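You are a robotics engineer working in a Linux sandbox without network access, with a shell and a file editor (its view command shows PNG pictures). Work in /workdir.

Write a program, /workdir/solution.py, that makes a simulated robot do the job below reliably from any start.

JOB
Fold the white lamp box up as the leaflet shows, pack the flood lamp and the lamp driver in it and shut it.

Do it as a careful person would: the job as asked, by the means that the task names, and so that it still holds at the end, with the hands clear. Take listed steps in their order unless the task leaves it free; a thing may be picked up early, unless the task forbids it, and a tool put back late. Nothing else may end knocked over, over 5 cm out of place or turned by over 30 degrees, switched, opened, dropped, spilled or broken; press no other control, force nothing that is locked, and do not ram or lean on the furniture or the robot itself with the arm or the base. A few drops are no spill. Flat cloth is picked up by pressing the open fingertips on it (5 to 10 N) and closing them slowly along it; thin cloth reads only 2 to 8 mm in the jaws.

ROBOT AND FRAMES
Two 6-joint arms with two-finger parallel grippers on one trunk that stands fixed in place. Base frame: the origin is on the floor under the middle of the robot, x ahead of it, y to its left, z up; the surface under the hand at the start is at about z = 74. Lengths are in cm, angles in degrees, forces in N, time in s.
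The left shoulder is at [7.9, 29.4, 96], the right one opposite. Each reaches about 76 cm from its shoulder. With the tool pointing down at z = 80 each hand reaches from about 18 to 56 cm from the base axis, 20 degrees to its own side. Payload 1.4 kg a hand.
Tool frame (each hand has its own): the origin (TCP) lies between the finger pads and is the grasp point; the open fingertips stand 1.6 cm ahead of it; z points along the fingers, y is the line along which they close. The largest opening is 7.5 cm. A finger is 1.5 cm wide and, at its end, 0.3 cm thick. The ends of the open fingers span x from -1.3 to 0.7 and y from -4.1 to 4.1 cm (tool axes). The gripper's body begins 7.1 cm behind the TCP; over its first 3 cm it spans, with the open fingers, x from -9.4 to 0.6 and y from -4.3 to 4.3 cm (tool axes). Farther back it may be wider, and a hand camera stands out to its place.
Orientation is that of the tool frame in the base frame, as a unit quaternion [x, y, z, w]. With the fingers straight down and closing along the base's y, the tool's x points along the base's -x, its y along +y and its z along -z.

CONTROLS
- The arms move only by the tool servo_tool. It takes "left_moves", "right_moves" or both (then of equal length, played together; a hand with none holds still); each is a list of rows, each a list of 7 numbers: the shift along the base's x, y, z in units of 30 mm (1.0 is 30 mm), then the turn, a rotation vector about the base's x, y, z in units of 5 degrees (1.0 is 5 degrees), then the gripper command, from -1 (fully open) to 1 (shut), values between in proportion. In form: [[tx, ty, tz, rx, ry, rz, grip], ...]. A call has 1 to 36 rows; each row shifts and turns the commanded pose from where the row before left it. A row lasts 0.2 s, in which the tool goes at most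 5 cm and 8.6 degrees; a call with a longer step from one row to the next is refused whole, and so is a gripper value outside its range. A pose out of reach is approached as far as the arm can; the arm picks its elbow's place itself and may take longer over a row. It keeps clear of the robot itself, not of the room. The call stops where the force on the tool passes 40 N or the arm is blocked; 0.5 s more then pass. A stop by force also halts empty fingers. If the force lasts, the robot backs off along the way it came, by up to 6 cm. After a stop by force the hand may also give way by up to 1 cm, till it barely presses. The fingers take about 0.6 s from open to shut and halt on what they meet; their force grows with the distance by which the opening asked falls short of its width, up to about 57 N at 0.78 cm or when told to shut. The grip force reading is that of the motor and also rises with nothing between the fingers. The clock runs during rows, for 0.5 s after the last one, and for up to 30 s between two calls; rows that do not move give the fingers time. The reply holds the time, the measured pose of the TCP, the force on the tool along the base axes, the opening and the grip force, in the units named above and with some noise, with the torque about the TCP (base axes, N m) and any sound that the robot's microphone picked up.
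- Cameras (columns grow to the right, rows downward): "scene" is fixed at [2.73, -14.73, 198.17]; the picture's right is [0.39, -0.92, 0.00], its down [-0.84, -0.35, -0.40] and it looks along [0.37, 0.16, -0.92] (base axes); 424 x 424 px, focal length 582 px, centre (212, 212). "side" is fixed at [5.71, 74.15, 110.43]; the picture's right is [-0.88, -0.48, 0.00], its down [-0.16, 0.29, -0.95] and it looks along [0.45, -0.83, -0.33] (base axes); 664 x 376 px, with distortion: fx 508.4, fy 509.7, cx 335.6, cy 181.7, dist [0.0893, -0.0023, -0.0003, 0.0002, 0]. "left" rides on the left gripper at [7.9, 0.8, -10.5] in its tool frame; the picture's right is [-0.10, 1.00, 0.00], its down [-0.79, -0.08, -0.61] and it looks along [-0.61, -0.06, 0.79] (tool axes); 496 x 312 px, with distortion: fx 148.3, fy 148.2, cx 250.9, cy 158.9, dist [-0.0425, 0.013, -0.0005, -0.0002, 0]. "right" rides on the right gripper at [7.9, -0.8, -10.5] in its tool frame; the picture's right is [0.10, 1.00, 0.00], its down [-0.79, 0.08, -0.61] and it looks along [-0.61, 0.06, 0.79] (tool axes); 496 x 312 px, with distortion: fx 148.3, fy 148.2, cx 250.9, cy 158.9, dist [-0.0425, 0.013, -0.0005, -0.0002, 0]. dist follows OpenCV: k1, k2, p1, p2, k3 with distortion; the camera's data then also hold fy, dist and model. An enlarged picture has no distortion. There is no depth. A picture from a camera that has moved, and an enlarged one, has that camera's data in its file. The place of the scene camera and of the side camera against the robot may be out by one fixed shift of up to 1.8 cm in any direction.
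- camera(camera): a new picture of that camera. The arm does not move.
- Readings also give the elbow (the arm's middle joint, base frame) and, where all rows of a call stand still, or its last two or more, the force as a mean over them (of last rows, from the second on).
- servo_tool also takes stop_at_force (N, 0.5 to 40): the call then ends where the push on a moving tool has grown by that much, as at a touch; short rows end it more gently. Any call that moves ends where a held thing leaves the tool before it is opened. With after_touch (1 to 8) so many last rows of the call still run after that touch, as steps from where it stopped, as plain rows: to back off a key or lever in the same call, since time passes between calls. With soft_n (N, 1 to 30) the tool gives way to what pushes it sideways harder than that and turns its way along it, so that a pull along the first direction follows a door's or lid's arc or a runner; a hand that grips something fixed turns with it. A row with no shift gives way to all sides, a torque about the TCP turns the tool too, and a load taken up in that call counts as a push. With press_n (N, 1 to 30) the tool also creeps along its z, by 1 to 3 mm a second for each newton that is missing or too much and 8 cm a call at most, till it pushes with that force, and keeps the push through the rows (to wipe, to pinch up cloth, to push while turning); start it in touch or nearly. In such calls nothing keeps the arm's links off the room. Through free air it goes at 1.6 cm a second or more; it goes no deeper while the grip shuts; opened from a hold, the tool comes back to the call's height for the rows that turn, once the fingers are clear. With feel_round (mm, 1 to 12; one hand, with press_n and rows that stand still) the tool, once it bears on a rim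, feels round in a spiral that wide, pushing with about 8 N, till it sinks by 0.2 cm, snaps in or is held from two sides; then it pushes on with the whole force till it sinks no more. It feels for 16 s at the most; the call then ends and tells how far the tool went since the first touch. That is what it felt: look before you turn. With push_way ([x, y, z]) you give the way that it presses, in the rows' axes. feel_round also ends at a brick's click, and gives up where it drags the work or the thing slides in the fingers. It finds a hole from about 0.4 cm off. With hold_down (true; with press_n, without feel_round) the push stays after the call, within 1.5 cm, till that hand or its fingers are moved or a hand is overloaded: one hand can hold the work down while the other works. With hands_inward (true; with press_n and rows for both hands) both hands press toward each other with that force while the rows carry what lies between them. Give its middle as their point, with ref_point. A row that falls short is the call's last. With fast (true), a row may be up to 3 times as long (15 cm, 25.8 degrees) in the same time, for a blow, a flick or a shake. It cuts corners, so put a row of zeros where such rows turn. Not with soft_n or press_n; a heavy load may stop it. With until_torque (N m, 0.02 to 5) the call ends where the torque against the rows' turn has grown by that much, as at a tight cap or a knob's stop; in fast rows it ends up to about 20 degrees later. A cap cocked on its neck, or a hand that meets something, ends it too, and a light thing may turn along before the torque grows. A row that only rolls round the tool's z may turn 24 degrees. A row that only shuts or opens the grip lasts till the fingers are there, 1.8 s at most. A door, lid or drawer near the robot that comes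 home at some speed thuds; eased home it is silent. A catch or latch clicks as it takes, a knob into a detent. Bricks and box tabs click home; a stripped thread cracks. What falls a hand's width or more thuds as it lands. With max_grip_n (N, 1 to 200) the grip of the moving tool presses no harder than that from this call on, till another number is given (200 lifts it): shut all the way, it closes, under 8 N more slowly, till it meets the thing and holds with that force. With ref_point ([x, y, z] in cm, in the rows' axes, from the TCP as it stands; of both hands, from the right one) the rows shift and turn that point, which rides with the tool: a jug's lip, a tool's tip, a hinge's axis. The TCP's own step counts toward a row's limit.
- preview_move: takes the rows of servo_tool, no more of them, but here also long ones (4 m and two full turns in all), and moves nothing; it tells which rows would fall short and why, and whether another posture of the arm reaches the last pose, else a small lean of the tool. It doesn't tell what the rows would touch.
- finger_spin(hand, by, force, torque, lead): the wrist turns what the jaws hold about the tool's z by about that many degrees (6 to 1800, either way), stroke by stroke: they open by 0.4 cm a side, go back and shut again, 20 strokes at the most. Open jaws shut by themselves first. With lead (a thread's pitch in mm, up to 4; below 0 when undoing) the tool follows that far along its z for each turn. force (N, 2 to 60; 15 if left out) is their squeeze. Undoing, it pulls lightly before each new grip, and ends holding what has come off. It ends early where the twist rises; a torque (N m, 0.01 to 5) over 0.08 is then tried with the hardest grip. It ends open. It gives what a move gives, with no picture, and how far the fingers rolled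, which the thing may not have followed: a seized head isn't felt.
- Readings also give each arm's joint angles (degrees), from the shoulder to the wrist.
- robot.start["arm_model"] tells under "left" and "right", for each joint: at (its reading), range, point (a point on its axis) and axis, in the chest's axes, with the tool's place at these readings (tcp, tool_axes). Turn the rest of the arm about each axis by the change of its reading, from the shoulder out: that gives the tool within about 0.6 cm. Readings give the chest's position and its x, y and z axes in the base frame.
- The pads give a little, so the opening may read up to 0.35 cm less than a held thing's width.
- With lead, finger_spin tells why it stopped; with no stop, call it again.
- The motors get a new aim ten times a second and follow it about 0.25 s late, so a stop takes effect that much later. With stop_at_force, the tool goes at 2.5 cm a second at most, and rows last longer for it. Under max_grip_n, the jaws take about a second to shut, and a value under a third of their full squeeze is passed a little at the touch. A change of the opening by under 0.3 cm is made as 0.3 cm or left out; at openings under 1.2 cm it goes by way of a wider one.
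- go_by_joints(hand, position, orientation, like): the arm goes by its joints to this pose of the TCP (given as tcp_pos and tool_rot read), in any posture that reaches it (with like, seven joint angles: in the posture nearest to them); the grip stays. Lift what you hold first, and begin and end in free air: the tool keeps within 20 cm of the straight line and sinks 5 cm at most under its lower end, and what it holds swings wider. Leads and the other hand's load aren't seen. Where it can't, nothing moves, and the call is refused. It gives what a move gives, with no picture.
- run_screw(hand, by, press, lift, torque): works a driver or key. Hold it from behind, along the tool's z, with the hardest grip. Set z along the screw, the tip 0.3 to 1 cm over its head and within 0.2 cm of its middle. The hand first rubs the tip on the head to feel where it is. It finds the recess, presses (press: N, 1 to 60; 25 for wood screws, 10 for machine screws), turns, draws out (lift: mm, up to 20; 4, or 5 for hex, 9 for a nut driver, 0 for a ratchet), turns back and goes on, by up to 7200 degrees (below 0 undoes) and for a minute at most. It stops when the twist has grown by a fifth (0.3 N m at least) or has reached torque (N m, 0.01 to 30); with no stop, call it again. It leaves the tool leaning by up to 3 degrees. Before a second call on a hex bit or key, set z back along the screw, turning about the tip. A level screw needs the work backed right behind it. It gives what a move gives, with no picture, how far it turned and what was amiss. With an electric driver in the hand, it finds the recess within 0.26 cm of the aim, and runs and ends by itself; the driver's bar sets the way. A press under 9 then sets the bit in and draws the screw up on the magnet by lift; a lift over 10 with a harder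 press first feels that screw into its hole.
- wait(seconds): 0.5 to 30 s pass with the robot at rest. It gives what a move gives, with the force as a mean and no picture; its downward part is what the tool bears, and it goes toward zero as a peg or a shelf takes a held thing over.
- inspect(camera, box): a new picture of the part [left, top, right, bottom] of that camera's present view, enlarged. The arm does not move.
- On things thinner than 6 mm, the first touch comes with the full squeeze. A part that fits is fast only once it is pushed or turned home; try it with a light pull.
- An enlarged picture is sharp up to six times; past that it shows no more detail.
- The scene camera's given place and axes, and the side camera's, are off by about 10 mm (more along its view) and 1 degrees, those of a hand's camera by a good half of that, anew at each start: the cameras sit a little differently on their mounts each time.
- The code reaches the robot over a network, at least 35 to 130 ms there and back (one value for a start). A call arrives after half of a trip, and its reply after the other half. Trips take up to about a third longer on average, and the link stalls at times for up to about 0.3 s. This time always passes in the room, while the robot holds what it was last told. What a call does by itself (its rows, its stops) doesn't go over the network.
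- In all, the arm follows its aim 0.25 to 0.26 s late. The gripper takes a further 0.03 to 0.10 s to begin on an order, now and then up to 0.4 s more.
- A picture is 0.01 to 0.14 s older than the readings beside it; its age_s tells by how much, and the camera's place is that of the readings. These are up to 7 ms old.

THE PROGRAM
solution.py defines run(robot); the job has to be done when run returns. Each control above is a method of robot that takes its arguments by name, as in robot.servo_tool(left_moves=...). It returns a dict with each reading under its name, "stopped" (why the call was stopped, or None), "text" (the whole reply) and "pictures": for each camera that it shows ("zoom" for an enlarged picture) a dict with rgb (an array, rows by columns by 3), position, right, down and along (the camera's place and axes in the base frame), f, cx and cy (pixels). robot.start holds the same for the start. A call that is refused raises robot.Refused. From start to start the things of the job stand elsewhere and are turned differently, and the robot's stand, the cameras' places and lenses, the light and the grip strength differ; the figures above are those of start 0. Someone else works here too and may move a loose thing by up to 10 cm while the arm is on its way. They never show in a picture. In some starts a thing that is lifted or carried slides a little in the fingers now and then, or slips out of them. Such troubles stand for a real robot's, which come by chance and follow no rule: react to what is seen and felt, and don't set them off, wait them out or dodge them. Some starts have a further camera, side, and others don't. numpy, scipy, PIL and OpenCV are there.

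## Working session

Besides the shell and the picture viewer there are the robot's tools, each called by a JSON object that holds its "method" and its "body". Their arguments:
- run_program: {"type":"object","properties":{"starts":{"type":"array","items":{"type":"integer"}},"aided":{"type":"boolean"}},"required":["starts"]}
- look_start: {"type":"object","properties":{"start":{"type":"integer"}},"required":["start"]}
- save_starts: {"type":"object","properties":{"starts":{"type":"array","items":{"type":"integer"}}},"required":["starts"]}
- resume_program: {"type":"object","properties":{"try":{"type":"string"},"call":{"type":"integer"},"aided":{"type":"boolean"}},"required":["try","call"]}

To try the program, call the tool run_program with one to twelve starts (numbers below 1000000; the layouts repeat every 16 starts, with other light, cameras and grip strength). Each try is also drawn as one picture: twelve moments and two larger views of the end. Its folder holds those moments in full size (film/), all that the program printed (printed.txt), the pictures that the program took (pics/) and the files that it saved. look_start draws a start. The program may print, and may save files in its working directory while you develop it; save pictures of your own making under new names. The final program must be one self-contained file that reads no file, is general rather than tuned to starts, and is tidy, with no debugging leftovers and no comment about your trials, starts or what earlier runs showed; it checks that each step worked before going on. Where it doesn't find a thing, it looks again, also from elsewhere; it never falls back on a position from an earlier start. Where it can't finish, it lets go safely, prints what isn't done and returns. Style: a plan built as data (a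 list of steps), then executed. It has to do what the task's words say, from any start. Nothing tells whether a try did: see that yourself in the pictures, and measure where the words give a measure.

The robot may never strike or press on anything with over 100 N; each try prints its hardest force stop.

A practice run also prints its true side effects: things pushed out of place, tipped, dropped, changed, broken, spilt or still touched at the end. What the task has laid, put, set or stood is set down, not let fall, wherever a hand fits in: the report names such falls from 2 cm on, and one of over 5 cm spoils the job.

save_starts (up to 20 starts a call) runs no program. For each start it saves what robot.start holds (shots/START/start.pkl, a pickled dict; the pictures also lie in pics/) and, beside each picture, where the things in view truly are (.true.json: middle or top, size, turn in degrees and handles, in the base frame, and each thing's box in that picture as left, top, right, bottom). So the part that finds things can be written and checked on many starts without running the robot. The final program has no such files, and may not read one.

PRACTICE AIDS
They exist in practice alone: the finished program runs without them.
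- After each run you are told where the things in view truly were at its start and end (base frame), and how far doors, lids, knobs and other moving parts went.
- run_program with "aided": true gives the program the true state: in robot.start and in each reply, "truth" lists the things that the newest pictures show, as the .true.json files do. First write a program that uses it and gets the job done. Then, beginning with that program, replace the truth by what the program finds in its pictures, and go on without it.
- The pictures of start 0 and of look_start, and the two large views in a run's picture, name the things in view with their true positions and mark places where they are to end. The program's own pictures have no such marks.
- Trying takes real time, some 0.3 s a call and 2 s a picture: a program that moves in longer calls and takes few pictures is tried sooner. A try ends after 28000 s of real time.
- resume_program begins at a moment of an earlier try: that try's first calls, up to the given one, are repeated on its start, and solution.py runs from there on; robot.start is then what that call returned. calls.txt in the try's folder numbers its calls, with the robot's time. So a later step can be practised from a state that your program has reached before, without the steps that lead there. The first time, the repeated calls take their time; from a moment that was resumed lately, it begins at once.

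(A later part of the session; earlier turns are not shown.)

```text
truly, parts that move: white lamp box right lid wing turns from 90 (shut) to 0 (open) degrees: 0 at the start, -0.6 to 161 on the way, 89.1 at the end; white lamp box tuck flap turns from 90 (shut) to 0 (open) degrees: -0 at the start, -21.6 to 121.9 on the way, 88.4 at the end; white lamp box lid turns from 90 (shut) to 0 (open) degrees: -0 at the start, -3.6 to 91.2 on the way, 91.2 at the end; white lamp box left lid wing turns from 90 (shut) to 0 (open) degrees: 0 at the start, 0 to 163.5 on the way, 89.9 at the end; white lamp box right back ear turns from 90 (shut) to 0 (open) degrees: 0 at the start, -29.1 to 154.7 on the way, 89.5 at the end; white lamp box back wall turns from 90 (shut) to 0 (open) degrees: -0 at the start, -0 to 153.3 on the way, 91.2 at the end; white lamp box left back ear turns from 90 (shut) to 0 (open) degrees: 0 at the start, -29.1 to 171.1 on the way, 89.5 at the end; white lamp box right outer wall turns from 90 (shut) to 0 (open) degrees: -0 at the start, -0 to 90.5 on the way, 89.6 at the end

start 86: the program ran to its end; ended at 620 s after 301 calls; force stops 0; side effects: none; picture: runs/052_start86/film.png
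truly, at the start (base frame, cm): white lamp box middle [36.3, -8.8, 74.1], turned -78.0 degrees; flood lamp middle [45.5, 28.2, 75.2], turned -37.0 degrees; white lamp box inside top [36.7, -8.8, 74.2], turned -78.0 degrees; lamp driver middle [42.7, -39.7, 74.9], turned -148.0 degrees; red plug middle [37.2, 54.6, 74.6], turned -90.0 degrees; red plug middle [37.2, 59.3, 74.6], turned -90.0 degrees; red lead middle [27.9, 56.9, 74.3]; white lamp box right inner wall middle [40.0, -26.8, 74.1], turned to -0.0 degrees (shut 90.0, open 0.0); white lamp box right front ear middle [30.6, -20.8, 74.1], turned to -0.0 degrees (shut 90.0, open 0.0); white lamp box right wall top middle [39.3, -23.6, 74.1], turned to -0.0 degrees (shut 90.0, open 0.0); white lamp box right outer wall middle [38.7, -20.3, 74.1], turned to -0.0 degrees (shut 90.0, open 0.0); white lamp box left inner wall middle [32.6, 9.1, 74.1], turned to -0.0 degrees (shut 90.0, open 0.0)
truly, at the end (base frame, cm): white lamp box middle [40.6, 0.6, 74.1], turned -92.0 degrees; flood lamp middle [40.6, 3.0, 75.4], turned -4.0 degrees; white lamp box inside top [41.0, 0.6, 74.2], turned -92.0 degrees; lamp driver middle [40.7, -3.1, 75.1], turned 178.0 degrees; white lamp box left wall top middle [40.9, 9.0, 80.3], turned to 87.7 degrees (shut 90.0, open 0.0); white lamp box right wall top middle [40.3, -7.8, 80.3], turned to 89.8 degrees (shut 90.0, open 0.0); white lamp box left front ear middle [38.0, 9.0, 77.1], turned to 89.4 degrees (shut 90.0, open 0.0); white lamp box left outer wall middle [40.9, 9.2, 77.2], turned to 89.6 degrees (shut 90.0, open 0.0); white lamp box left lid wing middle [40.9, 8.4, 77.8], turned to 89.1 degrees (shut 90.0, open 0.0); white lamp box right front ear middle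 [37.4, -7.7, 77.1], turned to 89.5 degrees (shut 90.0, open 0.0); white lamp box left inner wall middle [40.9, 8.7, 77.3], turned to 91.6 degrees (shut 90.0, open 0.0); white lamp box right outer wall middle [40.3, -8.0, 77.2], turned to 89.6 degrees (shut 90.0, open 0.0); white lamp box right lid wing middle [40.3, -7.2, 77.8], turned to 89.4 degrees (shut 90.0, open 0.0); white lamp box right inner wall middle [40.3, -7.5, 77.3], turned to 89.5 degrees (shut 90.0, open 0.0); white lamp box left back ear middle [43.7, 8.8, 77.0], turned to 89.5 degrees (shut 90.0, open 0.0); white lamp box right back ear middle [43.1, -7.9, 77.0], turned to 89.5 degrees (shut 90.0, open 0.0)
truly, parts that move: white lamp box right inner wall turns from 90 (shut) to 0 (open) degrees: -0 at the start, -0 to 106.9 on the way, 89.5 at the end; white lamp box right front ear turns from 90 (shut) to 0 (open) degrees: -0 at the start, -27.3 to 169.7 on the way, 89.5 at the end; white lamp box right wall top turns from 90 (shut) to 0 (open) degrees: -0 at the start, -0 to 93.6 on the way, 89.8 at the end; white lamp box right outer wall turns from 90 (shut) to 0 (open) degrees: -0 at the start, -0 to 90.5 on the way, 89.6 at the end; white lamp box left inner wall turns from 90 (shut) to 0 (open) degrees: -0 at the start, -0.7 to 106.6 on the way, 91.6 at the end; white lamp box front wall turns from 90 (shut) to 0 (open) degrees: 0 at the start, 0 to 152.2 on the way, 89.2 at the end; white lamp box left wall top turns from 90 (shut) to 0 (open) degrees: -0 at the start, -0.7 to 100.3 on the way, 87.7 at the end; white lamp box right back ear turns from 90 (shut) to 0 (open) degrees: 0 at the start, -30.1 to 152.7 on the way, 89.5 at the end

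start 87: the program ran to its end; ended at 644 s after 328 calls; force stops 1, the hardest at 40 N; side effects: none; picture: runs/052_start87/film.png
truly, at the start (base frame, cm): white lamp box middle [43.9, 7.1, 74.1], turned 126.0 degrees; flood lamp middle [33.9, 31.2, 75.2], turned -24.0 degrees; white lamp box inside top [43.6, 6.9, 74.2], turned 126.0 degrees; lamp driver middle [35.1, -21.2, 74.9], turned -27.0 degrees; white lamp box left lid wing middle [36.5, -10.6, 74.1], turned to 0.0 degrees (shut 90.0, open 0.0); white lamp box tuck flap middle [24.4, -6.9, 74.1], turned to -0.0 degrees (shut 90.0, open 0.0); white lamp box lid middle [30.7, -2.4, 74.1], turned to -0.0 degrees (shut 90.0, open 0.0); white lamp box left back ear middle [43.6, -6.1, 74.1], turned to 0.0 degrees (shut 90.0, open 0.0); white lamp box back wall middle [37.3, 2.3, 74.1], turned to -0.0 degrees (shut 90.0, open 0.0); white lamp box right inner wall middle [33.2, 22.0, 74.1], turned to -0.0 degrees (shut 90.0, open 0.0); white lamp box right lid wing middle [24.8, 5.7, 74.1], turned to 0.0 degrees (shut 90.0, open 0.0); white lamp box right wall top middle [35.1, 19.3, 74.1], turned to -0.0 degrees (shut 90.0, open 0.0); white lamp box right back ear middle [31.2, 11.0, 74.1], turned to 0.0 degrees (shut 90.0, open 0.0); white lamp box right outer wall middle [37.1, 16.6, 74.1], turned to -0.0 degrees (shut 90.0, open 0.0); white lamp box left outer wall middle [50.8, -2.4, 74.1], turned to -0.0 degrees (shut 90.0, open 0.0); white lamp box left wall top middle [52.7, -5.1, 74.1], turned to -0.0 degrees (shut 90.0, open 0.0)
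truly, at the end (base frame, cm): white lamp box middle [39.4, -1.1, 74.1], turned -90.0 degrees; flood lamp middle [37.9, 0.7, 75.4], turned 0.0 degrees; white lamp box inside top [39.8, -1.1, 74.2], turned -90.0 degrees; lamp driver middle [38.9, -4.8, 75.1], turned 0.0 degrees; white lamp box left wall top middle [39.3, 7.3, 80.3], turned to 88.3 degrees (shut 90.0, open 0.0); white lamp box right wall top middle [39.4, -9.5, 80.3], turned to 87.9 degrees (shut 90.0, open 0.0); white lamp box left front ear middle [36.4, 7.3, 77.1], turned to 89.5 degrees (shut 90.0, open 0.0); white lamp box left outer wall middle [39.3, 7.5, 77.2], turned to 89.6 degrees (shut 90.0, open 0.0); white lamp box left inner wall middle [39.3, 7.0, 77.3], turned to 91.1 degrees (shut 90.0, open 0.0); white lamp box left lid wing middle [39.4, 6.6, 77.8], turned to 92.4 degrees (shut 90.0, open 0.0); white lamp box right front ear middle [36.5, -9.5, 77.1], turned to 89.5 degrees (shut 90.0, open 0.0); white lamp box right outer wall middle [39.4, -9.7, 77.2], turned to 89.6 degrees (shut 90.0, open 0.0); white lamp box right lid wing middle [39.4, -8.9, 77.8], turned to 89.1 degrees (shut 90.0, open 0.0); white lamp box left back ear middle [42.2, 7.3, 77.0], turned to 89.5 degrees (shut 90.0, open 0.0); white lamp box right inner wall middle [39.4, -9.2, 77.3], turned to 91.4 degrees (shut 90.0, open 0.0); white lamp box right back ear middle [42.2, -9.4, 77.0], turned to 89.5 degrees (shut 90.0, open 0.0)
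truly, parts that move: white lamp box left lid wing turns from 90 (shut) to 0 (open) degrees: 0 at the start, -0.2 to 168.4 on the way, 92.4 at the end; white lamp box tuck flap turns from 90 (shut) to 0 (open) degrees: -0 at the start, -0.5 to 123.2 on the way, 88.3 at the end; white lamp box lid turns from 90 (shut) to 0 (open) degrees: -0 at the start, -3.4 to 91.3 on the way, 91.3 at the end; white lamp box left back ear turns from 90 (shut) to 0 (open) degrees: 0 at the start, -27.7 to 172 on the way, 89.5 at the end; white lamp box back wall turns from 90 (shut) to 0 (open) degrees: -0 at the start, -0 to 153 on the way, 91.1 at the end; white lamp box right inner wall turns from 90 (shut) to 0 (open) degrees: -0 at the start, -0 to 108.6 on the way, 91.4 at the end; white lamp box right lid wing turns from 90 (shut) to 0 (open) degrees: 0 at the start, -1.4 to 160.1 on the way, 89.1 at the end; white lamp box right wall top turns from 90 (shut) to 0 (open) degrees: -0 at the start, -0 to 91.8 on the way, 87.9 at the end

start 88: the program ran to its end; ended at 634 s after 309 calls; force stops 0; side effects: none; picture: runs/052_start88/film.png
truly, at the start (base frame, cm): white lamp box middle [33.7, -17.4, 74.1], turned 57.0 degrees; flood lamp middle [47.3, 19.3, 75.2], turned -116.0 degrees; white lamp box inside top [33.3, -17.2, 74.2], turned 57.0 degrees; lamp driver middle [44.1, -36.4, 74.9], turned 110.0 degrees; red plug middle [37.2, 49.6, 74.6], turned -90.0 degrees; white lamp box left outer wall middle [27.2, -27.2, 74.1], turned to -0.0 degrees (shut 90.0, open 0.0); red lead middle [27.9, 51.9, 74.3]; white lamp box left front ear middle [34.5, -30.6, 74.1], turned to -0.0 degrees (shut 90.0, open 0.0); white lamp box left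 wall top middle [25.4, -29.9, 74.1], turned to -0.0 degrees (shut 90.0, open 0.0); white lamp box front wall middle [40.5, -21.9, 74.1], turned to 0.0 degrees (shut 90.0, open 0.0); white lamp box left back ear middle [21.1, -21.8, 74.1], turned to 0.0 degrees (shut 90.0, open 0.0); white lamp box left inner wall middle [23.6, -32.7, 74.1], turned to -0.0 degrees (shut 90.0, open 0.0); red plug middle [37.2, 54.3, 74.6], turned -90.0 degrees; white lamp box back wall middle [26.8, -12.9, 74.1], turned to -0.0 degrees (shut 90.0, open 0.0); white lamp box left lid wing middle [14.5, -16.8, 74.1], turned to 0.0 degrees (shut 90.0, open 0.0); white lamp box right front ear middle [46.2, -13.0, 74.1], turned to -0.0 degrees (shut 90.0, open 0.0)
truly, at the end (base frame, cm): white lamp box middle [38.1, 1.1, 74.1], turned -88.0 degrees; flood lamp middle [38.0, 3.5, 75.4], turned -88.0 degrees; white lamp box inside top [38.5, 1.1, 74.2], turned -88.0 degrees; lamp driver middle [38.3, -2.6, 75.1], turned -177.0 degrees; white lamp box left wall top middle [37.9, 9.4, 80.3], turned to 95.1 degrees (shut 90.0, open 0.0); white lamp box left front ear middle [35.0, 9.3, 77.1], turned to 89.5 degrees (shut 90.0, open 0.0); white lamp box left outer wall middle [37.9, 9.7, 77.2], turned to 89.6 degrees (shut 90.0, open 0.0); white lamp box right wall top middle [38.4, -7.3, 80.3], turned to 93.8 degrees (shut 90.0, open 0.0); white lamp box left lid wing middle [37.9, 8.9, 77.8], turned to 89.1 degrees (shut 90.0, open 0.0); white lamp box left inner wall middle [37.9, 9.2, 77.2], turned to 84.2 degrees (shut 90.0, open 0.0); white lamp box right front ear middle [35.5, -7.4, 77.1], turned to 89.4 degrees (shut 90.0, open 0.0); white lamp box left back ear middle [40.7, 9.5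, 77.0], turned to 89.5 degrees (shut 90.0, open 0.0); white lamp box right outer wall middle [38.4, -7.5, 77.2], turned to 89.6 degrees (shut 90.0, open 0.0); white lamp box right lid wing middle [38.4, -6.7, 77.8], turned to 89.1 degrees (shut 90.0, open 0.0); white lamp box right inner wall middle [38.4, -7.0, 77.2], turned to 85.5 degrees (shut 90.0, open 0.0); white lamp box right back ear middle [41.2, -7.2, 77.0], turned to 89.5 degrees (shut 90.0, open 0.0)
truly, parts that move: white lamp box left outer wall turns from 90 (shut) to 0 (open) degrees: -0 at the start, -0 to 90.4 on the way, 89.6 at the end; white lamp box left front ear turns from 90 (shut) to 0 (open) degrees: -0 at the start, -24.1 to 164.6 on the way, 89.5 at the end; white lamp box left wall top turns from 90 (shut) to 0 (open) degrees: -0 at the start, -0.3 to 100.3 on the way, 95.1 at the end; white lamp box front wall turns from 90 (shut) to 0 (open) degrees: 0 at the start, 0 to 151.2 on the way, 89.3 at the end; white lamp box left back ear turns from 90 (shut) to 0 (open) degrees: 0 at the start, -30.6 to 167.4 on the way, 89.5 at the end; white lamp box left inner wall turns from 90 (shut) to 0 (open) degrees: -0 at the start, -0.1 to 108.3 on the way, 84.2 at the end; white lamp box back wall turns from 90 (shut) to 0 (open) degrees: -0 at the start, -0.1 to 153.7 on the way, 91.1 at the end; white lamp box left lid wing turns from 90 (shut) to 0 (open) degrees: 0 at the start, 0 to 160.8 on the way, 89.1 at the end

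start 89: the program ran to its end; ended at 599 s after 293 calls; force stops 2, the hardest at 40 N; side effects: none; picture: runs/052_start89/film.png
truly, at the start (base frame, cm): white lamp box middle [35.3, -16.3, 74.1], turned -21.0 degrees; flood lamp middle [30.5, 33.3, 75.2], turned 168.0 degrees; white lamp box inside top [35.4, -15.9, 74.2], turned -21.0 degrees; lamp driver middle [45.9, -33.2, 74.9], turned 118.0 degrees; white lamp box front wall middle [32.3, -23.9, 74.1], turned to 0.0 degrees (shut 90.0, open 0.0); white lamp box left front ear middle [22.5, -19.9, 74.1], turned to -0.0 degrees (shut 90.0, open 0.0); white lamp box right front ear middle [42.2, -27.6, 74.1], turned to -0.0 degrees (shut 90.0, open 0.0); white lamp box left outer wall middle [24.4, -12.0, 74.1], turned to -0.0 degrees (shut 90.0, open 0.0); white lamp box left lid wing middle [31.9, 2.6, 74.1], turned to 0.0 degrees (shut 90.0, open 0.0); white lamp box right outer wall middle [46.2, -20.6, 74.1], turned to -0.0 degrees (shut 90.0, open 0.0); white lamp box back wall middle [38.3, -8.6, 74.1], turned to -0.0 degrees (shut 90.0, open 0.0); white lamp box left wall top middle [21.3, -10.8, 74.1], turned to -0.0 degrees (shut 90.0, open 0.0); white lamp box left back ear middle [28.4, -4.9, 74.1], turned to 0.0 degrees (shut 90.0, open 0.0); white lamp box right wall top middle [49.3, -21.8, 74.1], turned to -0.0 degrees (shut 90.0, open 0.0); white lamp box right back ear middle [48.1, -12.7, 74.1], turned to 0.0 degrees (shut 90.0, open 0.0); white lamp box left inner wall middle [18.3, -9.6, 74.1], turned to -0.0 degrees (shut 90.0, open 0.0)
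truly, at the end (base frame, cm): white lamp box middle [40.5, 0.9, 74.1], turned -90.0 degrees; flood lamp middle [40.0, 2.8, 75.4], turned 89.0 degrees; white lamp box inside top [40.9, 0.9, 74.2], turned -90.0 degrees; lamp driver middle [39.5, -2.7, 75.1], turned 180.0 degrees; white lamp box left wall top middle [40.5, 9.2, 80.3], turned to 90.6 degrees (shut 90.0, open 0.0); white lamp box right wall top middle [40.4, -7.5, 80.3], turned to 92.1 degrees (shut 90.0, open 0.0); white lamp box left front ear middle [37.6, 9.2, 77.1], turned to 89.4 degrees (shut 90.0, open 0.0); white lamp box left outer wall middle [40.5, 9.5, 77.2], turned to 89.6 degrees (shut 90.0, open 0.0); white lamp box left lid wing middle [40.5, 8.6, 77.8], turned to 89.9 degrees (shut 90.0, open 0.0); white lamp box right front ear middle [37.5, -7.5, 77.1], turned to 89.4 degrees (shut 90.0, open 0.0); white lamp box left inner wall middle [40.5, 9.0, 77.3], turned to 88.7 degrees (shut 90.0, open 0.0); white lamp box right outer wall middle [40.4, -7.7, 77.2], turned to 89.6 degrees (shut 90.0, open 0.0); white lamp box right lid wing middle [40.5, -6.9, 77.8], turned to 90.6 degrees (shut 90.0, open 0.0); white lamp box right inner wall middle [40.4, -7.2, 77.3], turned to 87.2 degrees (shut 90.0, open 0.0); white lamp box left back ear middle [43.3, 9.2, 77.0], turned to 89.5 degrees (shut 90.0, open 0.0); white lamp box right back ear middle [43.2, -7.5, 77.0], turned to 89.5 degrees (shut 90.0, open 0.0)
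truly, parts that move: white lamp box front wall turns from 90 (shut) to 0 (open) degrees: 0 at the start, 0 to 153.4 on the way, 89.2 at the end; white lamp box left front ear turns from 90 (shut) to 0 (open) degrees: -0 at the start, -28.2 to 172 on the way, 89.4 at the end; white lamp box right front ear turns from 90 (shut) to 0 (open) degrees: -0 at the start, -28.2 to 171.7 on the way, 89.4 at the end; white lamp box left outer wall turns from 90 (shut) to 0 (open) degrees: -0 at the start, -0 to 90.5 on the way, 89.6 at the end; white lamp box left lid wing turns from 90 (shut) to 0 (open) degrees: 0 at the start, -0.1 to 164.9 on the way, 89.9 at the end; white lamp box right outer wall turns from 90 (shut) to 0 (open) degrees: -0 at the start, -0 to 90.6 on the way, 89.6 at the end; white lamp box back wall turns from 90 (shut) to 0 (open) degrees: -0 at the start, -0 to 153.6 on the way, 91.2 at the end; white lamp box left wall top turns from 90 (shut) to 0 (open) degrees: -0 at the start, -0.6 to 99.5 on the way, 90.6 at the end

start 90: the program ran to its end; ended at 640 s after 311 calls; force stops 1, the hardest at 40 N; side effects: none; picture: runs/052_start90/film.png
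truly, at the start (base frame, cm): white lamp box middle [24.9, -7.2, 74.1], turned -111.0 degrees; flood lamp middle [37.7, 33.8, 75.2], turned 85.0 degrees; white lamp box inside top [25.3, -7.3, 74.2], turned -111.0 degrees; lamp driver middle [44.5, -26.8, 74.9], turned 81.0 degrees; white lamp box left inner wall middle [31.5, 9.9, 74.1], turned to -0.0 degrees (shut 90.0, open 0.0); white lamp box left wall top middle [30.3, 6.8, 74.1], turned to -0.0 degrees (shut 90.0, open 0.0); white lamp box left outer wall middle [29.1, 3.7, 74.1], turned to -0.0 degrees (shut 90.0, open 0.0); white lamp box left front ear middle [21.2, 5.6, 74.1], turned to -0.0 degrees (shut 90.0, open 0.0); white lamp box left back ear middle [36.2, -0.2, 74.1], turned to 0.0 degrees (shut 90.0, open 0.0); white lamp box right lid wing middle [36.5, -22.5, 74.1], turned to 0.0 degrees (shut 90.0, open 0.0); white lamp box right back ear middle [28.5, -20.0, 74.1], turned to 0.0 degrees (shut 90.0, open 0.0); white lamp box lid middle [40.1, -13.1, 74.1], turned to -0.0 degrees (shut 90.0, open 0.0); white lamp box back wall middle [32.5, -10.2, 74.1], turned to -0.0 degrees (shut 90.0, open 0.0); white lamp box right outer wall middle [20.6, -18.1, 74.1], turned to -0.0 degrees (shut 90.0, open 0.0); white lamp box right wall top middle [19.4, -21.2, 74.1], turned to -0.0 degrees (shut 90.0, open 0.0); white lamp box left lid wing middle [43.8, -3.7, 74.1], turned to 0.0 degrees (shut 90.0, open 0.0)
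truly, at the end (base frame, cm): white lamp box middle [39.1, -0.1, 74.1], turned -86.0 degrees; flood lamp middle [38.2, 2.1, 75.4], turned 93.0 degrees; white lamp box inside top [39.5, -0.1, 74.2], turned -86.0 degrees; lamp driver middle [39.1, -3.7, 75.1], turned 5.0 degrees; white lamp box right wall top middle [39.7, -8.5, 80.3], turned to 93.6 degrees (shut 90.0, open 0.0); white lamp box left wall top middle [38.5, 8.2, 80.3], turned to 94.7 degrees (shut 90.0, open 0.0); white lamp box right front ear middle [36.9, -8.7, 77.1], turned to 89.5 degrees (shut 90.0, open 0.0); white lamp box right outer wall middle [39.8, -8.7, 77.2], turned to 89.6 degrees (shut 90.0, open 0.0); white lamp box left front ear middle [35.6, 8.0, 77.1], turned to 89.5 degrees (shut 90.0, open 0.0); white lamp box right lid wing middle [39.7, -7.9, 77.8], turned to 89.9 degrees (shut 90.0, open 0.0); white lamp box left outer wall middle [38.5, 8.4, 77.2], turned to 89.6 degrees (shut 90.0, open 0.0); white lamp box right inner wall middle [39.7, -8.2, 77.2], turned to 85.7 degrees (shut 90.0, open 0.0); white lamp box left lid wing middle [38.5, 7.6, 77.8], turned to 89.3 degrees (shut 90.0, open 0.0); white lamp box left inner wall middle [38.5, 7.9, 77.2], turned to 84.6 degrees (shut 90.0, open 0.0); white lamp box left back ear middle [41.3, 8.4, 77.0], turned to 89.5 degrees (shut 90.0, open 0.0); white lamp box right back ear middle [42.6, -8.3, 77.0], turned to 89.5 degrees (shut 90.0, open 0.0)
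truly, parts that move: white lamp box left inner wall turns from 90 (shut) to 0 (open) degrees: -0 at the start, -0.1 to 106.4 on the way, 84.6 at the end; white lamp box left wall top turns from 90 (shut) to 0 (open) degrees: -0 at the start, -0 to 96.5 on the way, 94.7 at the end; white lamp box left outer wall turns from 90 (shut) to 0 (open) degrees: -0 at the start, -0 to 90.4 on the way, 89.6 at the end; white lamp box left front ear turns from 90 (shut) to 0 (open) degrees: -0 at the start, -22.2 to 163.3 on the way, 89.5 at the end; white lamp box left back ear turns from 90 (shut) to 0 (open) degrees: 0 at the start, -33.1 to 170.6 on the way, 89.5 at the end; white lamp box right lid wing turns from 90 (shut) to 0 (open) degrees: 0 at the start, -1.2 to 163.5 on the way, 89.9 at the end; white lamp box right back ear turns from 90 (shut) to 0 (open) degrees: 0 at the start, -33.2 to 152.3 on the way, 89.5 at the end; white lamp box lid turns from 90 (shut) to 0 (open) degrees: -0 at the start, -3.5 to 91.3 on the way, 91.3 at the end

start 92: the program ran to its end; ended at 622 s after 321 calls; force stops 1, the hardest at 40 N; side effects: none; picture: runs/052_start92/film.png
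truly, at the start (base frame, cm): white lamp box middle [27.2, -3.7, 74.1], turned -135.0 degrees; flood lamp middle [20.9, 25.4, 75.2], turned -16.0 degrees; white lamp box inside top [27.5, -4.0, 74.2], turned -135.0 degrees; lamp driver middle [24.5, -43.1, 74.9], turned 148.0 degrees; white lamp box right lid wing middle [31.8, -22.3, 74.1], turned to 0.0 degrees (shut 90.0, open 0.0); white lamp box right back ear middle [25.5, -16.9, 74.1], turned to 0.0 degrees (shut 90.0, open 0.0); white lamp box lid middle [38.8, -15.1, 74.1], turned to -0.0 degrees (shut 90.0, open 0.0); white lamp box tuck flap middle [44.3, -20.6, 74.1], turned to -0.0 degrees (shut 90.0, open 0.0); white lamp box front wall middle [21.4, 2.0, 74.1], turned to 0.0 degrees (shut 90.0, open 0.0); white lamp box left front ear middle [28.9, 9.5, 74.1], turned to -0.0 degrees (shut 90.0, open 0.0); white lamp box left outer wall middle [35.4, 4.6, 74.1], turned to -0.0 degrees (shut 90.0, open 0.0); white lamp box back wall middle [33.1, -9.5, 74.1], turned to -0.0 degrees (shut 90.0, open 0.0); white lamp box left wall top middle [37.8, 7.0, 74.1], turned to -0.0 degrees (shut 90.0, open 0.0); white lamp box left inner wall middle [40.1, 9.3, 74.1], turned to -0.0 degrees (shut 90.0, open 0.0); white lamp box left back ear middle [40.4, -1.8, 74.1], turned to 0.0 degrees (shut 90.0, open 0.0); white lamp box right outer wall middle [19.0, -12.0, 74.1], turned to -0.0 degrees (shut 90.0, open 0.0)
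truly, at the end (base frame, cm): white lamp box middle [39.9, -0.5, 74.1], turned -88.0 degrees; flood lamp middle [39.3, 1.8, 75.4], turned 1.0 degrees; white lamp box inside top [40.3, -0.5, 74.2], turned -88.0 degrees; lamp driver middle [39.5, -3.7, 75.1], turned -177.0 degrees; white lamp box right wall top middle [40.2, -8.9, 80.3], turned to 94.1 degrees (shut 90.0, open 0.0); white lamp box left wall top middle [39.6, 7.8, 80.3], turned to 89.8 degrees (shut 90.0, open 0.0); white lamp box right front ear middle [37.3, -9.0, 77.1], turned to 89.5 degrees (shut 90.0, open 0.0); white lamp box right outer wall middle [40.2, -9.1, 77.2], turned to 89.6 degrees (shut 90.0, open 0.0); white lamp box right lid wing middle [40.2, -8.3, 77.8], turned to 89.1 degrees (shut 90.0, open 0.0); white lamp box left front ear middle [36.7, 7.7, 77.1], turned to 89.5 degrees (shut 90.0, open 0.0); white lamp box right inner wall middle [40.2, -8.6, 77.2], turned to 85.3 degrees (shut 90.0, open 0.0); white lamp box left outer wall middle [39.6, 8.1, 77.2], turned to 89.6 degrees (shut 90.0, open 0.0); white lamp box left lid wing middle [39.6, 7.3, 77.8], turned to 89.2 degrees (shut 90.0, open 0.0); white lamp box left inner wall middle [39.6, 7.6, 77.3], turned to 89.6 degrees (shut 90.0, open 0.0); white lamp box right back ear middle [43.0, -8.8, 77.0], turned to 89.5 degrees (shut 90.0, open 0.0); white lamp box left back ear middle [42.4, 7.9, 77.0], turned to 89.5 degrees (shut 90.0, open 0.0)
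truly, parts that move: white lamp box right lid wing turns from 90 (shut) to 0 (open) degrees: 0 at the start, -0.7 to 162.3 on the way, 89.1 at the end; white lamp box right back ear turns from 90 (shut) to 0 (open) degrees: 0 at the start, -27.7 to 153.5 on the way, 89.5 at the end; white lamp box lid turns from 90 (shut) to 0 (open) degrees: -0 at the start, -2.9 to 91.3 on the way, 91.3 at the end; white lamp box tuck flap turns from 90 (shut) to 0 (open) degrees: -0 at the start, -1.4 to 120.3 on the way, 88.3 at the end; white lamp box front wall turns from 90 (shut) to 0 (open) degrees: 0 at the start, 0 to 149.2 on the way, 89.3 at the end; white lamp box left front ear turns from 90 (shut) to 0 (open) degrees: -0 at the start, -18.5 to 160.5 on the way, 89.5 at the end; white lamp box left outer wall turns from 90 (shut) to 0 (open) degrees: -0 at the start, -0 to 90.4 on the way, 89.6 at the end; white lamp box back wall turns from 90 (shut) to 0 (open) degrees: -0 at the start, -0 to 153 on the way, 91.1 at the end

start 85: the program ran to its end; ended at 581 s after 287 calls; force stops 0; side effects: none; picture: runs/052_start85/film.png
truly, at the start (base frame, cm): white lamp box middle [37.8, -17.8, 74.1], turned -47.0 degrees; flood lamp middle [41.4, 29.4, 75.2], turned 81.0 degrees; white lamp box inside top [38.1, -17.5, 74.2], turned -47.0 degrees; lamp driver middle [54.8, -50.3, 74.9], turned -106.0 degrees; white lamp box front wall middle [31.8, -23.4, 74.1], turned to 0.0 degrees (shut 90.0, open 0.0); red lead middle [32.9, 56.9, 74.3]; white lamp box right front ear middle [39.1, -31.0, 74.1], turned to -0.0 degrees (shut 90.0, open 0.0); red plug middle [42.2, 54.6, 74.6], turned -90.0 degrees; white lamp box right outer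 wall middle [45.8, -26.4, 74.1], turned to -0.0 degrees (shut 90.0, open 0.0); white lamp box left front ear middle [24.7, -15.5, 74.1], turned to -0.0 degrees (shut 90.0, open 0.0); white lamp box right wall top middle [48.0, -28.8, 74.1], turned to -0.0 degrees (shut 90.0, open 0.0); red plug middle [42.2, 59.3, 74.6], turned -90.0 degrees; white lamp box left outer wall middle [29.9, -9.2, 74.1], turned to -0.0 degrees (shut 90.0, open 0.0); white lamp box right inner wall middle [50.3, -31.2, 74.1], turned to -0.0 degrees (shut 90.0, open 0.0); white lamp box back wall middle [43.8, -12.2, 74.1], turned to -0.0 degrees (shut 90.0, open 0.0); white lamp box right back ear middle [50.9, -20.1, 74.1], turned to 0.0 degrees (shut 90.0, open 0.0)
truly, at the end (base frame, cm): white lamp box middle [38.7, 0.5, 74.1], turned -93.0 degrees; flood lamp middle [37.3, 3.0, 75.4], turned 87.0 degrees; white lamp box inside top [39.1, 0.4, 74.2], turned -93.0 degrees; lamp driver middle [37.8, -3.0, 75.1], turned -179.0 degrees; white lamp box left wall top middle [39.1, 8.8, 80.3], turned to 88.1 degrees (shut 90.0, open 0.0); white lamp box left front ear middle [36.2, 9.0, 77.1], turned to 89.5 degrees (shut 90.0, open 0.0); white lamp box left outer wall middle [39.1, 9.1, 77.2], turned to 89.6 degrees (shut 90.0, open 0.0); white lamp box left lid wing middle [39.0, 8.2, 77.8], turned to 89.8 degrees (shut 90.0, open 0.0); white lamp box left inner wall middle [39.0, 8.5, 77.3], turned to 91.3 degrees (shut 90.0, open 0.0); white lamp box right wall top middle [38.3, -7.9, 80.3], turned to 88.1 degrees (shut 90.0, open 0.0); white lamp box left back ear middle [41.9, 8.7, 77.0], turned to 89.5 degrees (shut 90.0, open 0.0); white lamp box right front ear middle [35.4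, -7.8, 77.1], turned to 89.5 degrees (shut 90.0, open 0.0); white lamp box right outer wall middle [38.3, -8.1, 77.2], turned to 89.6 degrees (shut 90.0, open 0.0); white lamp box right lid wing middle [38.3, -7.3, 77.8], turned to 89.1 degrees (shut 90.0, open 0.0); white lamp box right inner wall middle [38.3, -7.6, 77.3], turned to 91.2 degrees (shut 90.0, open 0.0); white lamp box right back ear middle [41.1, -8.0, 77.0], turned to 89.5 degrees (shut 90.0, open 0.0)
truly, parts that move: white lamp box front wall turns from 90 (shut) to 0 (open) degrees: 0 at the start, 0 to 152.7 on the way, 89.3 at the end; white lamp box right front ear turns from 90 (shut) to 0 (open) degrees: -0 at the start, -27.5 to 168.1 on the way, 89.5 at the end; white lamp box right outer wall turns from 90 (shut) to 0 (open) degrees: -0 at the start, -0.1 to 90.5 on the way, 89.6 at the end; white lamp box left front ear turns from 90 (shut) to 0 (open) degrees: -0 at the start, -27.5 to 170.6 on the way, 89.5 at the end; white lamp box right wall top turns from 90 (shut) to 0 (open) degrees: -0 at the start, -0 to 90.2 on the way, 88.1 at the end; white lamp box left outer wall turns from 90 (shut) to 0 (open) degrees: -0 at the start, -0 to 90.4 on the way, 89.6 at the end; white lamp box right inner wall turns from 90 (shut) to 0 (open) degrees: -0 at the start, -0 to 105.8 on the way, 91.2 at the end; white lamp box back wall turns from 90 (shut) to 0 (open) degrees: -0 at the start, -0.1 to 153.3 on the way, 91.1 at the end

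start 81: the program ran to its end; ended at 611 s after 297 calls; force stops 0; side effects: none; picture: runs/052_start81/film.png
truly, at the start (base frame, cm): white lamp box middle [42.6, -12.1, 74.1], turned -43.0 degrees; flood lamp middle [54.2, 28.6, 75.2], turned 172.0 degrees; white lamp box inside top [42.9, -11.8, 74.2], turned -43.0 degrees; lamp driver middle [54.9, -35.1, 74.9], turned -62.0 degrees; white lamp box front wall middle [37.0, -18.1, 74.1], turned to 0.0 degrees (shut 90.0, open 0.0); white lamp box left front ear middle [29.4, -10.7, 74.1], turned to -0.0 degrees (shut 90.0, open 0.0); white lamp box right front ear middle [44.8, -25.2, 74.1], turned to -0.0 degrees (shut 90.0, open 0.0); red lead middle [37.9, 66.9, 74.3]; red plug middle [47.2, 64.6, 74.6], turned -90.0 degrees; white lamp box left outer wall middle [34.1, -4.1, 74.1], turned to -0.0 degrees (shut 90.0, open 0.0); white lamp box right outer wall middle [51.1, -20.2, 74.1], turned to -0.0 degrees (shut 90.0, open 0.0); white lamp box left wall top middle [31.7, -1.8, 74.1], turned to -0.0 degrees (shut 90.0, open 0.0); white lamp box right wall top middle [53.6, -22.5, 74.1], turned to -0.0 degrees (shut 90.0, open 0.0); red plug middle [47.2, 69.3, 74.6], turned -90.0 degrees; white lamp box left inner wall middle [29.4, 0.4, 74.1], turned to -0.0 degrees (shut 90.0, open 0.0); white lamp box right inner wall middle [55.9, -24.7, 74.1], turned to -0.0 degrees (shut 90.0, open 0.0)
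truly, at the end (base frame, cm): white lamp box middle [37.5, 1.8, 74.1], turned -88.0 degrees; flood lamp middle [37.1, 4.1, 75.4], turned 180.0 degrees; white lamp box inside top [37.9, 1.8, 74.2], turned -88.0 degrees; lamp driver middle [37.4, -1.7, 75.1], turned 4.0 degrees; white lamp box left wall top middle [37.2, 10.2, 80.3], turned to 95.2 degrees (shut 90.0, open 0.0); white lamp box left front ear middle [34.3, 10.1, 77.1], turned to 89.5 degrees (shut 90.0, open 0.0); white lamp box left outer wall middle [37.2, 10.4, 77.2], turned to 89.6 degrees (shut 90.0, open 0.0); white lamp box left lid wing middle [37.3, 9.6, 77.8], turned to 89.1 degrees (shut 90.0, open 0.0); white lamp box left inner wall middle [37.3, 9.9, 77.2], turned to 84.2 degrees (shut 90.0, open 0.0); white lamp box right wall top middle [37.8, -6.6, 80.3], turned to 94.4 degrees (shut 90.0, open 0.0); white lamp box left back ear middle [40.1, 10.3, 77.0], turned to 89.5 degrees (shut 90.0, open 0.0); white lamp box right front ear middle [34.9, -6.6, 77.1], turned to 89.5 degrees (shut 90.0, open 0.0); white lamp box right outer wall middle [37.8, -6.8, 77.2], turned to 89.6 degrees (shut 90.0, open 0.0); white lamp box right lid wing middle [37.8, -6.0, 77.8], turned to 89.2 degrees (shut 90.0, open 0.0); white lamp box right inner wall middle [37.8, -6.3, 77.2], turned to 84.9 degrees (shut 90.0, open 0.0); white lamp box right back ear middle [40.6, -6.5, 77.0], turned to 89.5 degrees (shut 90.0, open 0.0)
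truly, parts that move: white lamp box front wall turns from 90 (shut) to 0 (open) degrees: 0 at the start, 0 to 153.1 on the way, 89.4 at the end; white lamp box left front ear turns from 90 (shut) to 0 (open) degrees: -0 at the start, -27.5 to 172 on the way, 89.5 at the end; white lamp box right front ear turns from 90 (shut) to 0 (open) degrees: -0 at the start, -27.5 to 171.9 on the way, 89.5 at the end; white lamp box left outer wall turns from 90 (shut) to 0 (open) degrees: -0 at the start, -0 to 90.4 on the way, 89.6 at the end; white lamp box right outer wall turns from 90 (shut) to 0 (open) degrees: -0 at the start, -0 to 90.7 on the way, 89.6 at the end; white lamp box left wall top turns from 90 (shut) to 0 (open) degrees: -0 at the start, -0.4 to 100.4 on the way, 95.2 at the end; white lamp box right wall top turns from 90 (shut) to 0 (open) degrees: -0 at the start, -0.2 to 99.3 on the way, 94.4 at the end; white lamp box left inner wall turns from 90 (shut) to 0 (open) degrees: -0 at the start, -0 to 106 on the way, 84.2 at the end

start 94: the program ran to its end; ended at 689 s after 345 calls; force stops 1, the hardest at 40 N; side effects: none; picture: runs/052_start94/film.png
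truly, at the start (base frame, cm): white lamp box middle [36.7, -0.6, 74.1], turned -124.0 degrees; flood lamp middle [47.8, 21.9, 75.2], turned 70.0 degrees; white lamp box inside top [37.0, -0.8, 74.2], turned -124.0 degrees; lamp driver middle [35.5, -28.2, 74.9], turned 165.0 degrees; white lamp box right outer wall middle [30.2, -10.3, 74.1], turned to -0.0 degrees (shut 90.0, open 0.0); white lamp box right wall top middle [28.3, -13.1, 74.1], turned to -0.0 degrees (shut 90.0, open 0.0); white lamp box right inner wall middle [26.5, -15.8, 74.1], turned to -0.0 degrees (shut 90.0, open 0.0); white lamp box right back ear middle [37.5, -13.9, 74.1], turned to 0.0 degrees (shut 90.0, open 0.0); white lamp box right front ear middle [24.1, -4.9, 74.1], turned to -0.0 degrees (shut 90.0, open 0.0); white lamp box back wall middle [43.5, -5.2, 74.1], turned to -0.0 degrees (shut 90.0, open 0.0); white lamp box front wall middle [29.9, 3.9, 74.1], turned to 0.0 degrees (shut 90.0, open 0.0); white lamp box right lid wing middle [44.7, -18.1, 74.1], turned to 0.0 degrees (shut 90.0, open 0.0); red plug middle [42.2, 64.6, 74.6], turned -90.0 degrees; red lead middle [32.9, 66.9, 74.3]; white lamp box lid middle [50.2, -9.7, 74.1], turned to -0.0 degrees (shut 90.0, open 0.0); red plug middle [42.2, 69.3, 74.6], turned -90.0 degrees
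truly, at the end (base frame, cm): white lamp box middle [40.2, -0.2, 74.1], turned -93.0 degrees; flood lamp middle [41.2, 2.2, 75.4], turned 83.0 degrees; white lamp box inside top [40.6, -0.3, 74.2], turned -93.0 degrees; lamp driver middle [39.8, -3.5, 75.1], turned 176.0 degrees; white lamp box left wall top middle [40.7, 8.1, 80.3], turned to 94.5 degrees (shut 90.0, open 0.0); white lamp box left front ear middle [37.8, 8.3, 77.1], turned to 89.5 degrees (shut 90.0, open 0.0); white lamp box right wall top middle [39.8, -8.6, 80.3], turned to 87.6 degrees (shut 90.0, open 0.0); white lamp box left outer wall middle [40.7, 8.4, 77.2], turned to 89.6 degrees (shut 90.0, open 0.0); white lamp box left lid wing middle [40.7, 7.4, 77.8], turned to 92.7 degrees (shut 90.0, open 0.0); white lamp box left inner wall middle [40.7, 7.8, 77.2], turned to 84.8 degrees (shut 90.0, open 0.0); white lamp box right front ear middle [36.9, -8.4, 77.1], turned to 89.5 degrees (shut 90.0, open 0.0); white lamp box right outer wall middle [39.8, -8.8, 77.2], turned to 89.6 degrees (shut 90.0, open 0.0); white lamp box right lid wing middle [39.8, -8.0, 77.8], turned to 89.1 degrees (shut 90.0, open 0.0); white lamp box right inner wall middle [39.8, -8.3, 77.3], turned to 91.8 degrees (shut 90.0, open 0.0); white lamp box left back ear middle [43.5, 8.0, 77.0], turned to 89.5 degrees (shut 90.0, open 0.0); white lamp box right back ear middle [42.6, -8.7, 77.0], turned to 89.5 degrees (shut 90.0, open 0.0)
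truly, parts that move: white lamp box right outer wall turns from 90 (shut) to 0 (open) degrees: -0 at the start, -0.1 to 90.5 on the way, 89.6 at the end; white lamp box right wall top turns from 90 (shut) to 0 (open) degrees: -0 at the start, -0 to 89.5 on the way, 87.6 at the end; white lamp box right inner wall turns from 90 (shut) to 0 (open) degrees: -0 at the start, -0 to 107.1 on the way, 91.8 at the end; white lamp box right back ear turns from 90 (shut) to 0 (open) degrees: 0 at the start, -36.6 to 147.7 on the way, 89.5 at the end; white lamp box right front ear turns from 90 (shut) to 0 (open) degrees: -0 at the start, -27.2 to 169.4 on the way, 89.5 at the end; white lamp box back wall turns from 90 (shut) to 0 (open) degrees: -0 at the start, -0 to 155.1 on the way, 91.1 at the end; white lamp box front wall turns from 90 (shut) to 0 (open) degrees: 0 at the start, 0 to 152.2 on the way, 89.3 at the end; white lamp box right lid wing turns from 90 (shut) to 0 (open) degrees: 0 at the start, 0 to 161.1 on the way, 89.1 at the end
```

```bash
cd /workdir; cp -r src /tmp/src_052; for d in runs/052_*; do echo "== $d: $(grep -E 'FAILED|ALL DONE|CRASH' $d/log.txt | cut -c1-190)"; grep ' DO ' $d/log.txt | awk '{printf "%s ", $3}'; echo; done; cat /tmp/rp_out.txt
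```

```text
== runs/052_start80: 301:613s ALL DONE box 39.5 1.0 -3 t0 front=89 back=91 lid=91 tuck=88 lfe=90 lbe=90 lw=89 lo=90 lt=89 li=90 rfe=90 rbe=90 rw=89 ro=90 rt=94 ri=86
0 1 2 3 4 5 6 7 8 9 10 11 12 13 14 15 16 17 18 22 23 24 25 27 28 29 30 31 32 
== runs/052_start81: 297:611s ALL DONE box 37.5 1.8 2 t0 front=89 back=91 lid=91 tuck=88 lfe=90 lbe=90 lw=89 lo=90 lt=95 li=84 rfe=90 rbe=90 rw=89 ro=90 rt=94 ri=85
0 1 3 3 4 5 6 7 8 9 10 11 12 13 14 15 16 17 18 22 23 24 25 27 28 29 30 31 32 
== runs/052_start83: 329:650s ALL DONE box 38.6 0.5 1 t0 front=89 back=91 lid=92 tuck=88 lfe=90 lbe=90 lw=90 lo=90 lt=90 li=89 rfe=89 rbe=90 rw=89 ro=90 rt=89 ri=90
0 2 2 3 3 4 5 6 7 8 9 10 11 12 13 14 15 16 17 18 22 23 24 25 27 28 28 28 28 29 30 31 32 
== runs/052_start84: 309:635s ALL DONE box 40.3 1.1 2 t0 front=89 back=91 lid=91 tuck=88 lfe=90 lbe=90 lw=90 lo=90 lt=94 li=85 rfe=90 rbe=90 rw=89 ro=90 rt=92 ri=88
0 2 3 3 3 4 5 6 7 8 9 10 11 12 13 14 15 16 17 18 22 23 24 25 27 28 29 30 31 32 
== runs/052_start85: 287:581s ALL DONE box 38.7 0.5 -3 t0 front=89 back=91 lid=91 tuck=88 lfe=90 lbe=90 lw=90 lo=90 lt=88 li=91 rfe=90 rbe=90 rw=89 ro=90 rt=88 ri=91
0 1 3 4 5 6 7 8 9 10 11 12 13 14 15 16 17 18 22 23 24 25 27 28 29 30 31 32 
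== runs/052_start86: 301:620s ALL DONE box 40.6 0.6 -2 t0 front=89 back=91 lid=91 tuck=88 lfe=89 lbe=90 lw=89 lo=90 lt=88 li=92 rfe=90 rbe=90 rw=89 ro=90 rt=90 ri=90
0 2 3 4 4 5 6 7 8 9 10 11 12 13 14 15 16 17 18 22 23 24 25 27 27 28 29 30 31 32 
== runs/052_start87: 328:644s ALL DONE box 39.4 -1.1 0 t0 front=89 back=91 lid=91 tuck=88 lfe=90 lbe=90 lw=92 lo=90 lt=88 li=91 rfe=90 rbe=90 rw=89 ro=90 rt=88 ri=91
0 1 1 2 3 3 3 4 5 6 7 8 9 10 11 12 13 14 15 16 17 18 22 23 24 25 27 28 29 30 31 32 
== runs/052_start88: 309:634s ALL DONE box 38.1 1.1 2 t0 front=89 back=91 lid=91 tuck=88 lfe=90 lbe=90 lw=89 lo=90 lt=95 li=84 rfe=89 rbe=90 rw=89 ro=90 rt=94 ri=86
0 2 3 3 3 4 5 6 7 8 9 10 11 12 13 14 15 16 17 18 22 23 24 25 27 28 29 30 31 32 
== runs/052_start89: 293:598s ALL DONE box 40.5 0.9 0 t0 front=89 back=91 lid=91 tuck=88 lfe=89 lbe=90 lw=90 lo=90 lt=91 li=89 rfe=89 rbe=90 rw=91 ro=90 rt=92 ri=87
0 1 3 4 5 6 7 8 9 10 11 12 13 14 15 16 17 18 22 23 24 25 27 28 29 30 31 32 
== runs/052_start90: 311:640s ALL DONE box 39.1 -0.1 4 t0 front=89 back=91 lid=91 tuck=88 lfe=90 lbe=90 lw=89 lo=90 lt=95 li=85 rfe=90 rbe=90 rw=90 ro=90 rt=94 ri=86
0 1 3 4 5 6 7 8 9 10 11 12 13 14 15 16 17 18 19 22 23 24 25 27 28 29 30 31 32 
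== runs/052_start92: 321:622s ALL DONE box 39.9 -0.5 2 t0 front=89 back=91 lid=91 tuck=88 lfe=90 lbe=90 lw=89 lo=90 lt=90 li=90 rfe=90 rbe=90 rw=89 ro=90 rt=94 ri=85
0 1 2 3 4 5 6 7 8 9 10 11 12 13 14 15 16 17 18 19 22 23 24 25 27 28 29 30 31 32 
== runs/052_start94: 345:689s ALL DONE box 40.2 -0.2 -3 t0 front=89 back=91 lid=91 tuck=88 lfe=90 lbe=90 lw=93 lo=90 lt=94 li=85 rfe=90 rbe=90 rw=89 ro=90 rt=88 ri=92
0 1 2 2 2 3 4 4 5 6 7 8 9 10 11 12 13 14 15 16 17 18 22 23 24 25 26 27 28 29 29 29 30 31 32 
2 9 10 11 12 13 14 15 16 17 18 20 22 23 24 25 29 30 31 32 | 306s 40.1 -0.0 3 t0 front=84 back=91 lid=91 tuck=88 lfe=90 lbe=90 lo=90 lt=91 li=88 lw=94 rfe=90 rbe=89 ro=90 rt=91 ri=88 rw=94 RL []
3 9 10 11 12 13 14 14 14 FAILED set the back wall upright could not set the back wall upright | 112s 40.3 0.0 1 t0 front=88 tuck=3 lfe=97 lbe=104 rfe=101 rbe=82  []
4 9 10 11 12 13 14 (set the box sq) (set the box sq) 14 14 15 16 17 18 22 23 24 25 29 30 31 (set the box sq) 31 31 31 FAILED fold the right wing in could not fold the right wing in | 427s 40.0 -0.3 -2 t0 front=89 back=69 tuck=64 lfe=90 lbe=90 lo=49 lt=50 li=60 lw=83 rfe=90 rbe=85 ro=49 rt=52 ri=60 RL ['LIMIT right [  -5.   51.   80.   80.   16. -121.] wrist [ 47. -34.  95.] cam [ 47. -33.  81.]']
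5 9 10 11 12 13 (set the box sq) 14 14 15 16 17 18 18 18 FAILED roll the right side wall over the ears could not roll the right side wall over the ears | 228s 38.5 0.1 -1 t0 front=83 back=80 tuck=3 lfe=96 lbe=104 rfe=90 rbe=82 ro=51 rt=45 ri=66  ['LIMIT right [-18.  -2. 162.   6.  43.  55.] wrist [ 22. -35.  94.] cam [ 17. -23.  97.]']
```

```bash
cd /workdir && grep -n ' DO ' runs/052_start83/log.txt | grep -E ' DO (27|28|29) ' ; cat dev/lg.py; python dev/lg.py 052_start83 28 28 | cut -c1-200 | head -90
```

```text
232:227:467s DO 27 pack the flood lamp
249:247:496s DO 28 pack the lamp driver
258:257:510s DO 28 pack the lamp driver
263:263:518s DO 28 set the lamp driver aside
266:267:522s DO 28 pack the lamp driver
283:284:548s DO 29 fold the left wing in
"""python dev/lg.py RUN [first [last]] : the log, with only the changed parts of the state"""
import sys, re, glob
run = sys.argv[1]; path = (glob.glob(f"/workdir/runs/{run}/log.txt") or glob.glob(f"/workdir/runs/{run}*/log.txt"))[0]; lo = int(sys.argv[2]) if len(sys.argv) > 2 else 0; hi = int(sys.argv[3]) if len(sys.argv) > 3 else 9999; last = {}; lastbox = ''
for l in open(path):
    m = re.match(r'(\d+):', l); n = int(m[1]) if m else lo
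    if ' SEE box' in l or not lo <= n <= hi: continue
    m = re.search(r'box (\S+ \S+ \S+ t\S+) (.*)', l)
    if m:
        now = dict(re.findall(r'(\w+)=(-?\d+)', m[2])); ch = {k: now.get(k, '0') for k in {**last, **now} if abs(int(now.get(k, 0)) - int(last.get(k, 0))) > 1}
        last.update(ch); l = l[:m.start()] + (f'box {m[1]} ' if m[1] != lastbox else '') + ' '.join(f'{k}={v}' for k, v in ch.items()); lastbox = m[1]
    l = re.sub(r'\[\s+', '[', re.sub(r'\s+', ' ', l)); l = re.sub(r'e\[-?0\.[0-4]? ?-?0\.[0-4]? ?-?0\.[0-4]? ?\]', '', l); l = re.sub(r'F\[-?[012] -?[012] -?[012]\]', '', l)
    print(l[:260])
```

```bash
cd /workdir && python dev/lg.py 052_start94 29 30 | cut -c1-220 | head -70; python dev/lg.py 052_start94 2 2 | cut -c1-220 | head -50
```

```text
30:32s l[-4. 24.5 3.6]e[-0.7 -0. -0.4] box 36.7 -0.6 -34 t0 
```

```bash
cd /workdir && python dev/lg.py 052_start83 245 284 | cut -c1-200; echo; grep -n ' DO ' runs/052_start94/log.txt | tail -9
```

```text
245:496s l[-7.6 23.8 15.9] r[-6.6 -24.3 16.1] box 38.7 0.7 0 t0 front=89 back=89 lfe=89 lbe=89 lo=90 lt=91 li=89 rfe=89 rbe=89 ro=90 rt=89 ri=90
247:496s SAW (39.3,0.1,-1.6) err -0.6 -0.2 -0.5 tuck+5 lw+5 0.002/0.81 
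247:496s DO 28 pack the lamp driver 
248:497s l[-8.2 23.8 16. ] r[-6.6 -24.2 16.1] 
250:497s SAW (39.3,0.1,-1.6) err -0.6 -0.2 -0.5 tuck+6 lw+5 0.001/0.81 
251:501s r[6.5 -39.8 9. ] l[-8.1 23.8 16. ] 
254:503s r[5.5 -40.5 3.7]e[-0.7 0. -0.3] 
255:504s r[6.2 -40.5 0.9] 
256:508s r[6.5 -40.5 2.8] 
257:510s r[6.8 -40.5 10.3]e[0.6 -0. 0.3] 
257:510s DO 28 pack the lamp driver 
258:514s l[-8. 23.8 16.1] r[-6.7 -24.3 16. ] 
260:514s SAW (39.2,0.1,-1.6) err -0.7 -0.2 -0.5 tuck+7 lw+6 0.002/0.79 
261:518s r[6.3 -40.4 9. ] l[-7.9 23.7 16.1] 
263:518s DO 28 set the lamp driver aside 
264:521s l[-7.9 23.7 16.1] r[-6.5 -24.3 16. ] 
265:522s l[-7.5 16.5 20.4] r[-6.6 -17.1 20.3] 
267:522s DO 28 pack the lamp driver 
268:524s l[-7.8 23.7 15.9] r[-6.5 -24.3 16.2] 
270:524s SAW (39.4,0.0,-1.6) err -0.5 -0.3 -0.5 tuck+8 lw+5 0.003/0.79 
271:528s r[-1.7 -37.2 8.9] l[-7.9 23.8 15.9] 
274:530s r[-2. -37.9 3.9] 
275:531s r[-1.8 -37.9 1. ] 
276:534s r[-1.5 -37.9 2.9] 
277:539s r[-0.6 -3.6 8.7] 
278:541s r[0. -3.8 2.9] 
279:542s r[0.3 -3.5 1.3] 
280:545s r[-0.2 -3.5 4.1] box 38.5 0.4 1 t0 
281:546s r[-1.3 -3. 10.8]e[0.5 0.6 0.8] 
282:548s l[-8. 23.9 15.8] r[-6.3 -24.3 16.1] 
284:548s SAW (39.3,-0.3,-0.4) err -0.4 -0.3 -0.3 tuck+8 lw+5 rw+5 0.002/0.80 
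284:548s CP after 28 
284:548s DO 29 fold the left wing in 

241:236:474s DO 26 lock the left side wall
250:244:490s DO 27 pack the flood lamp
267:263:518s DO 28 pack the lamp driver
284:281:540s DO 29 fold the left wing in
297:293:567s DO 29 set the box square before the robot
305:300:587s DO 29 fold the left wing in
318:312:614s DO 30 fold the tuck flap
324:317:625s DO 31 fold the right wing in
339:330:655s DO 32 shut the lid
```

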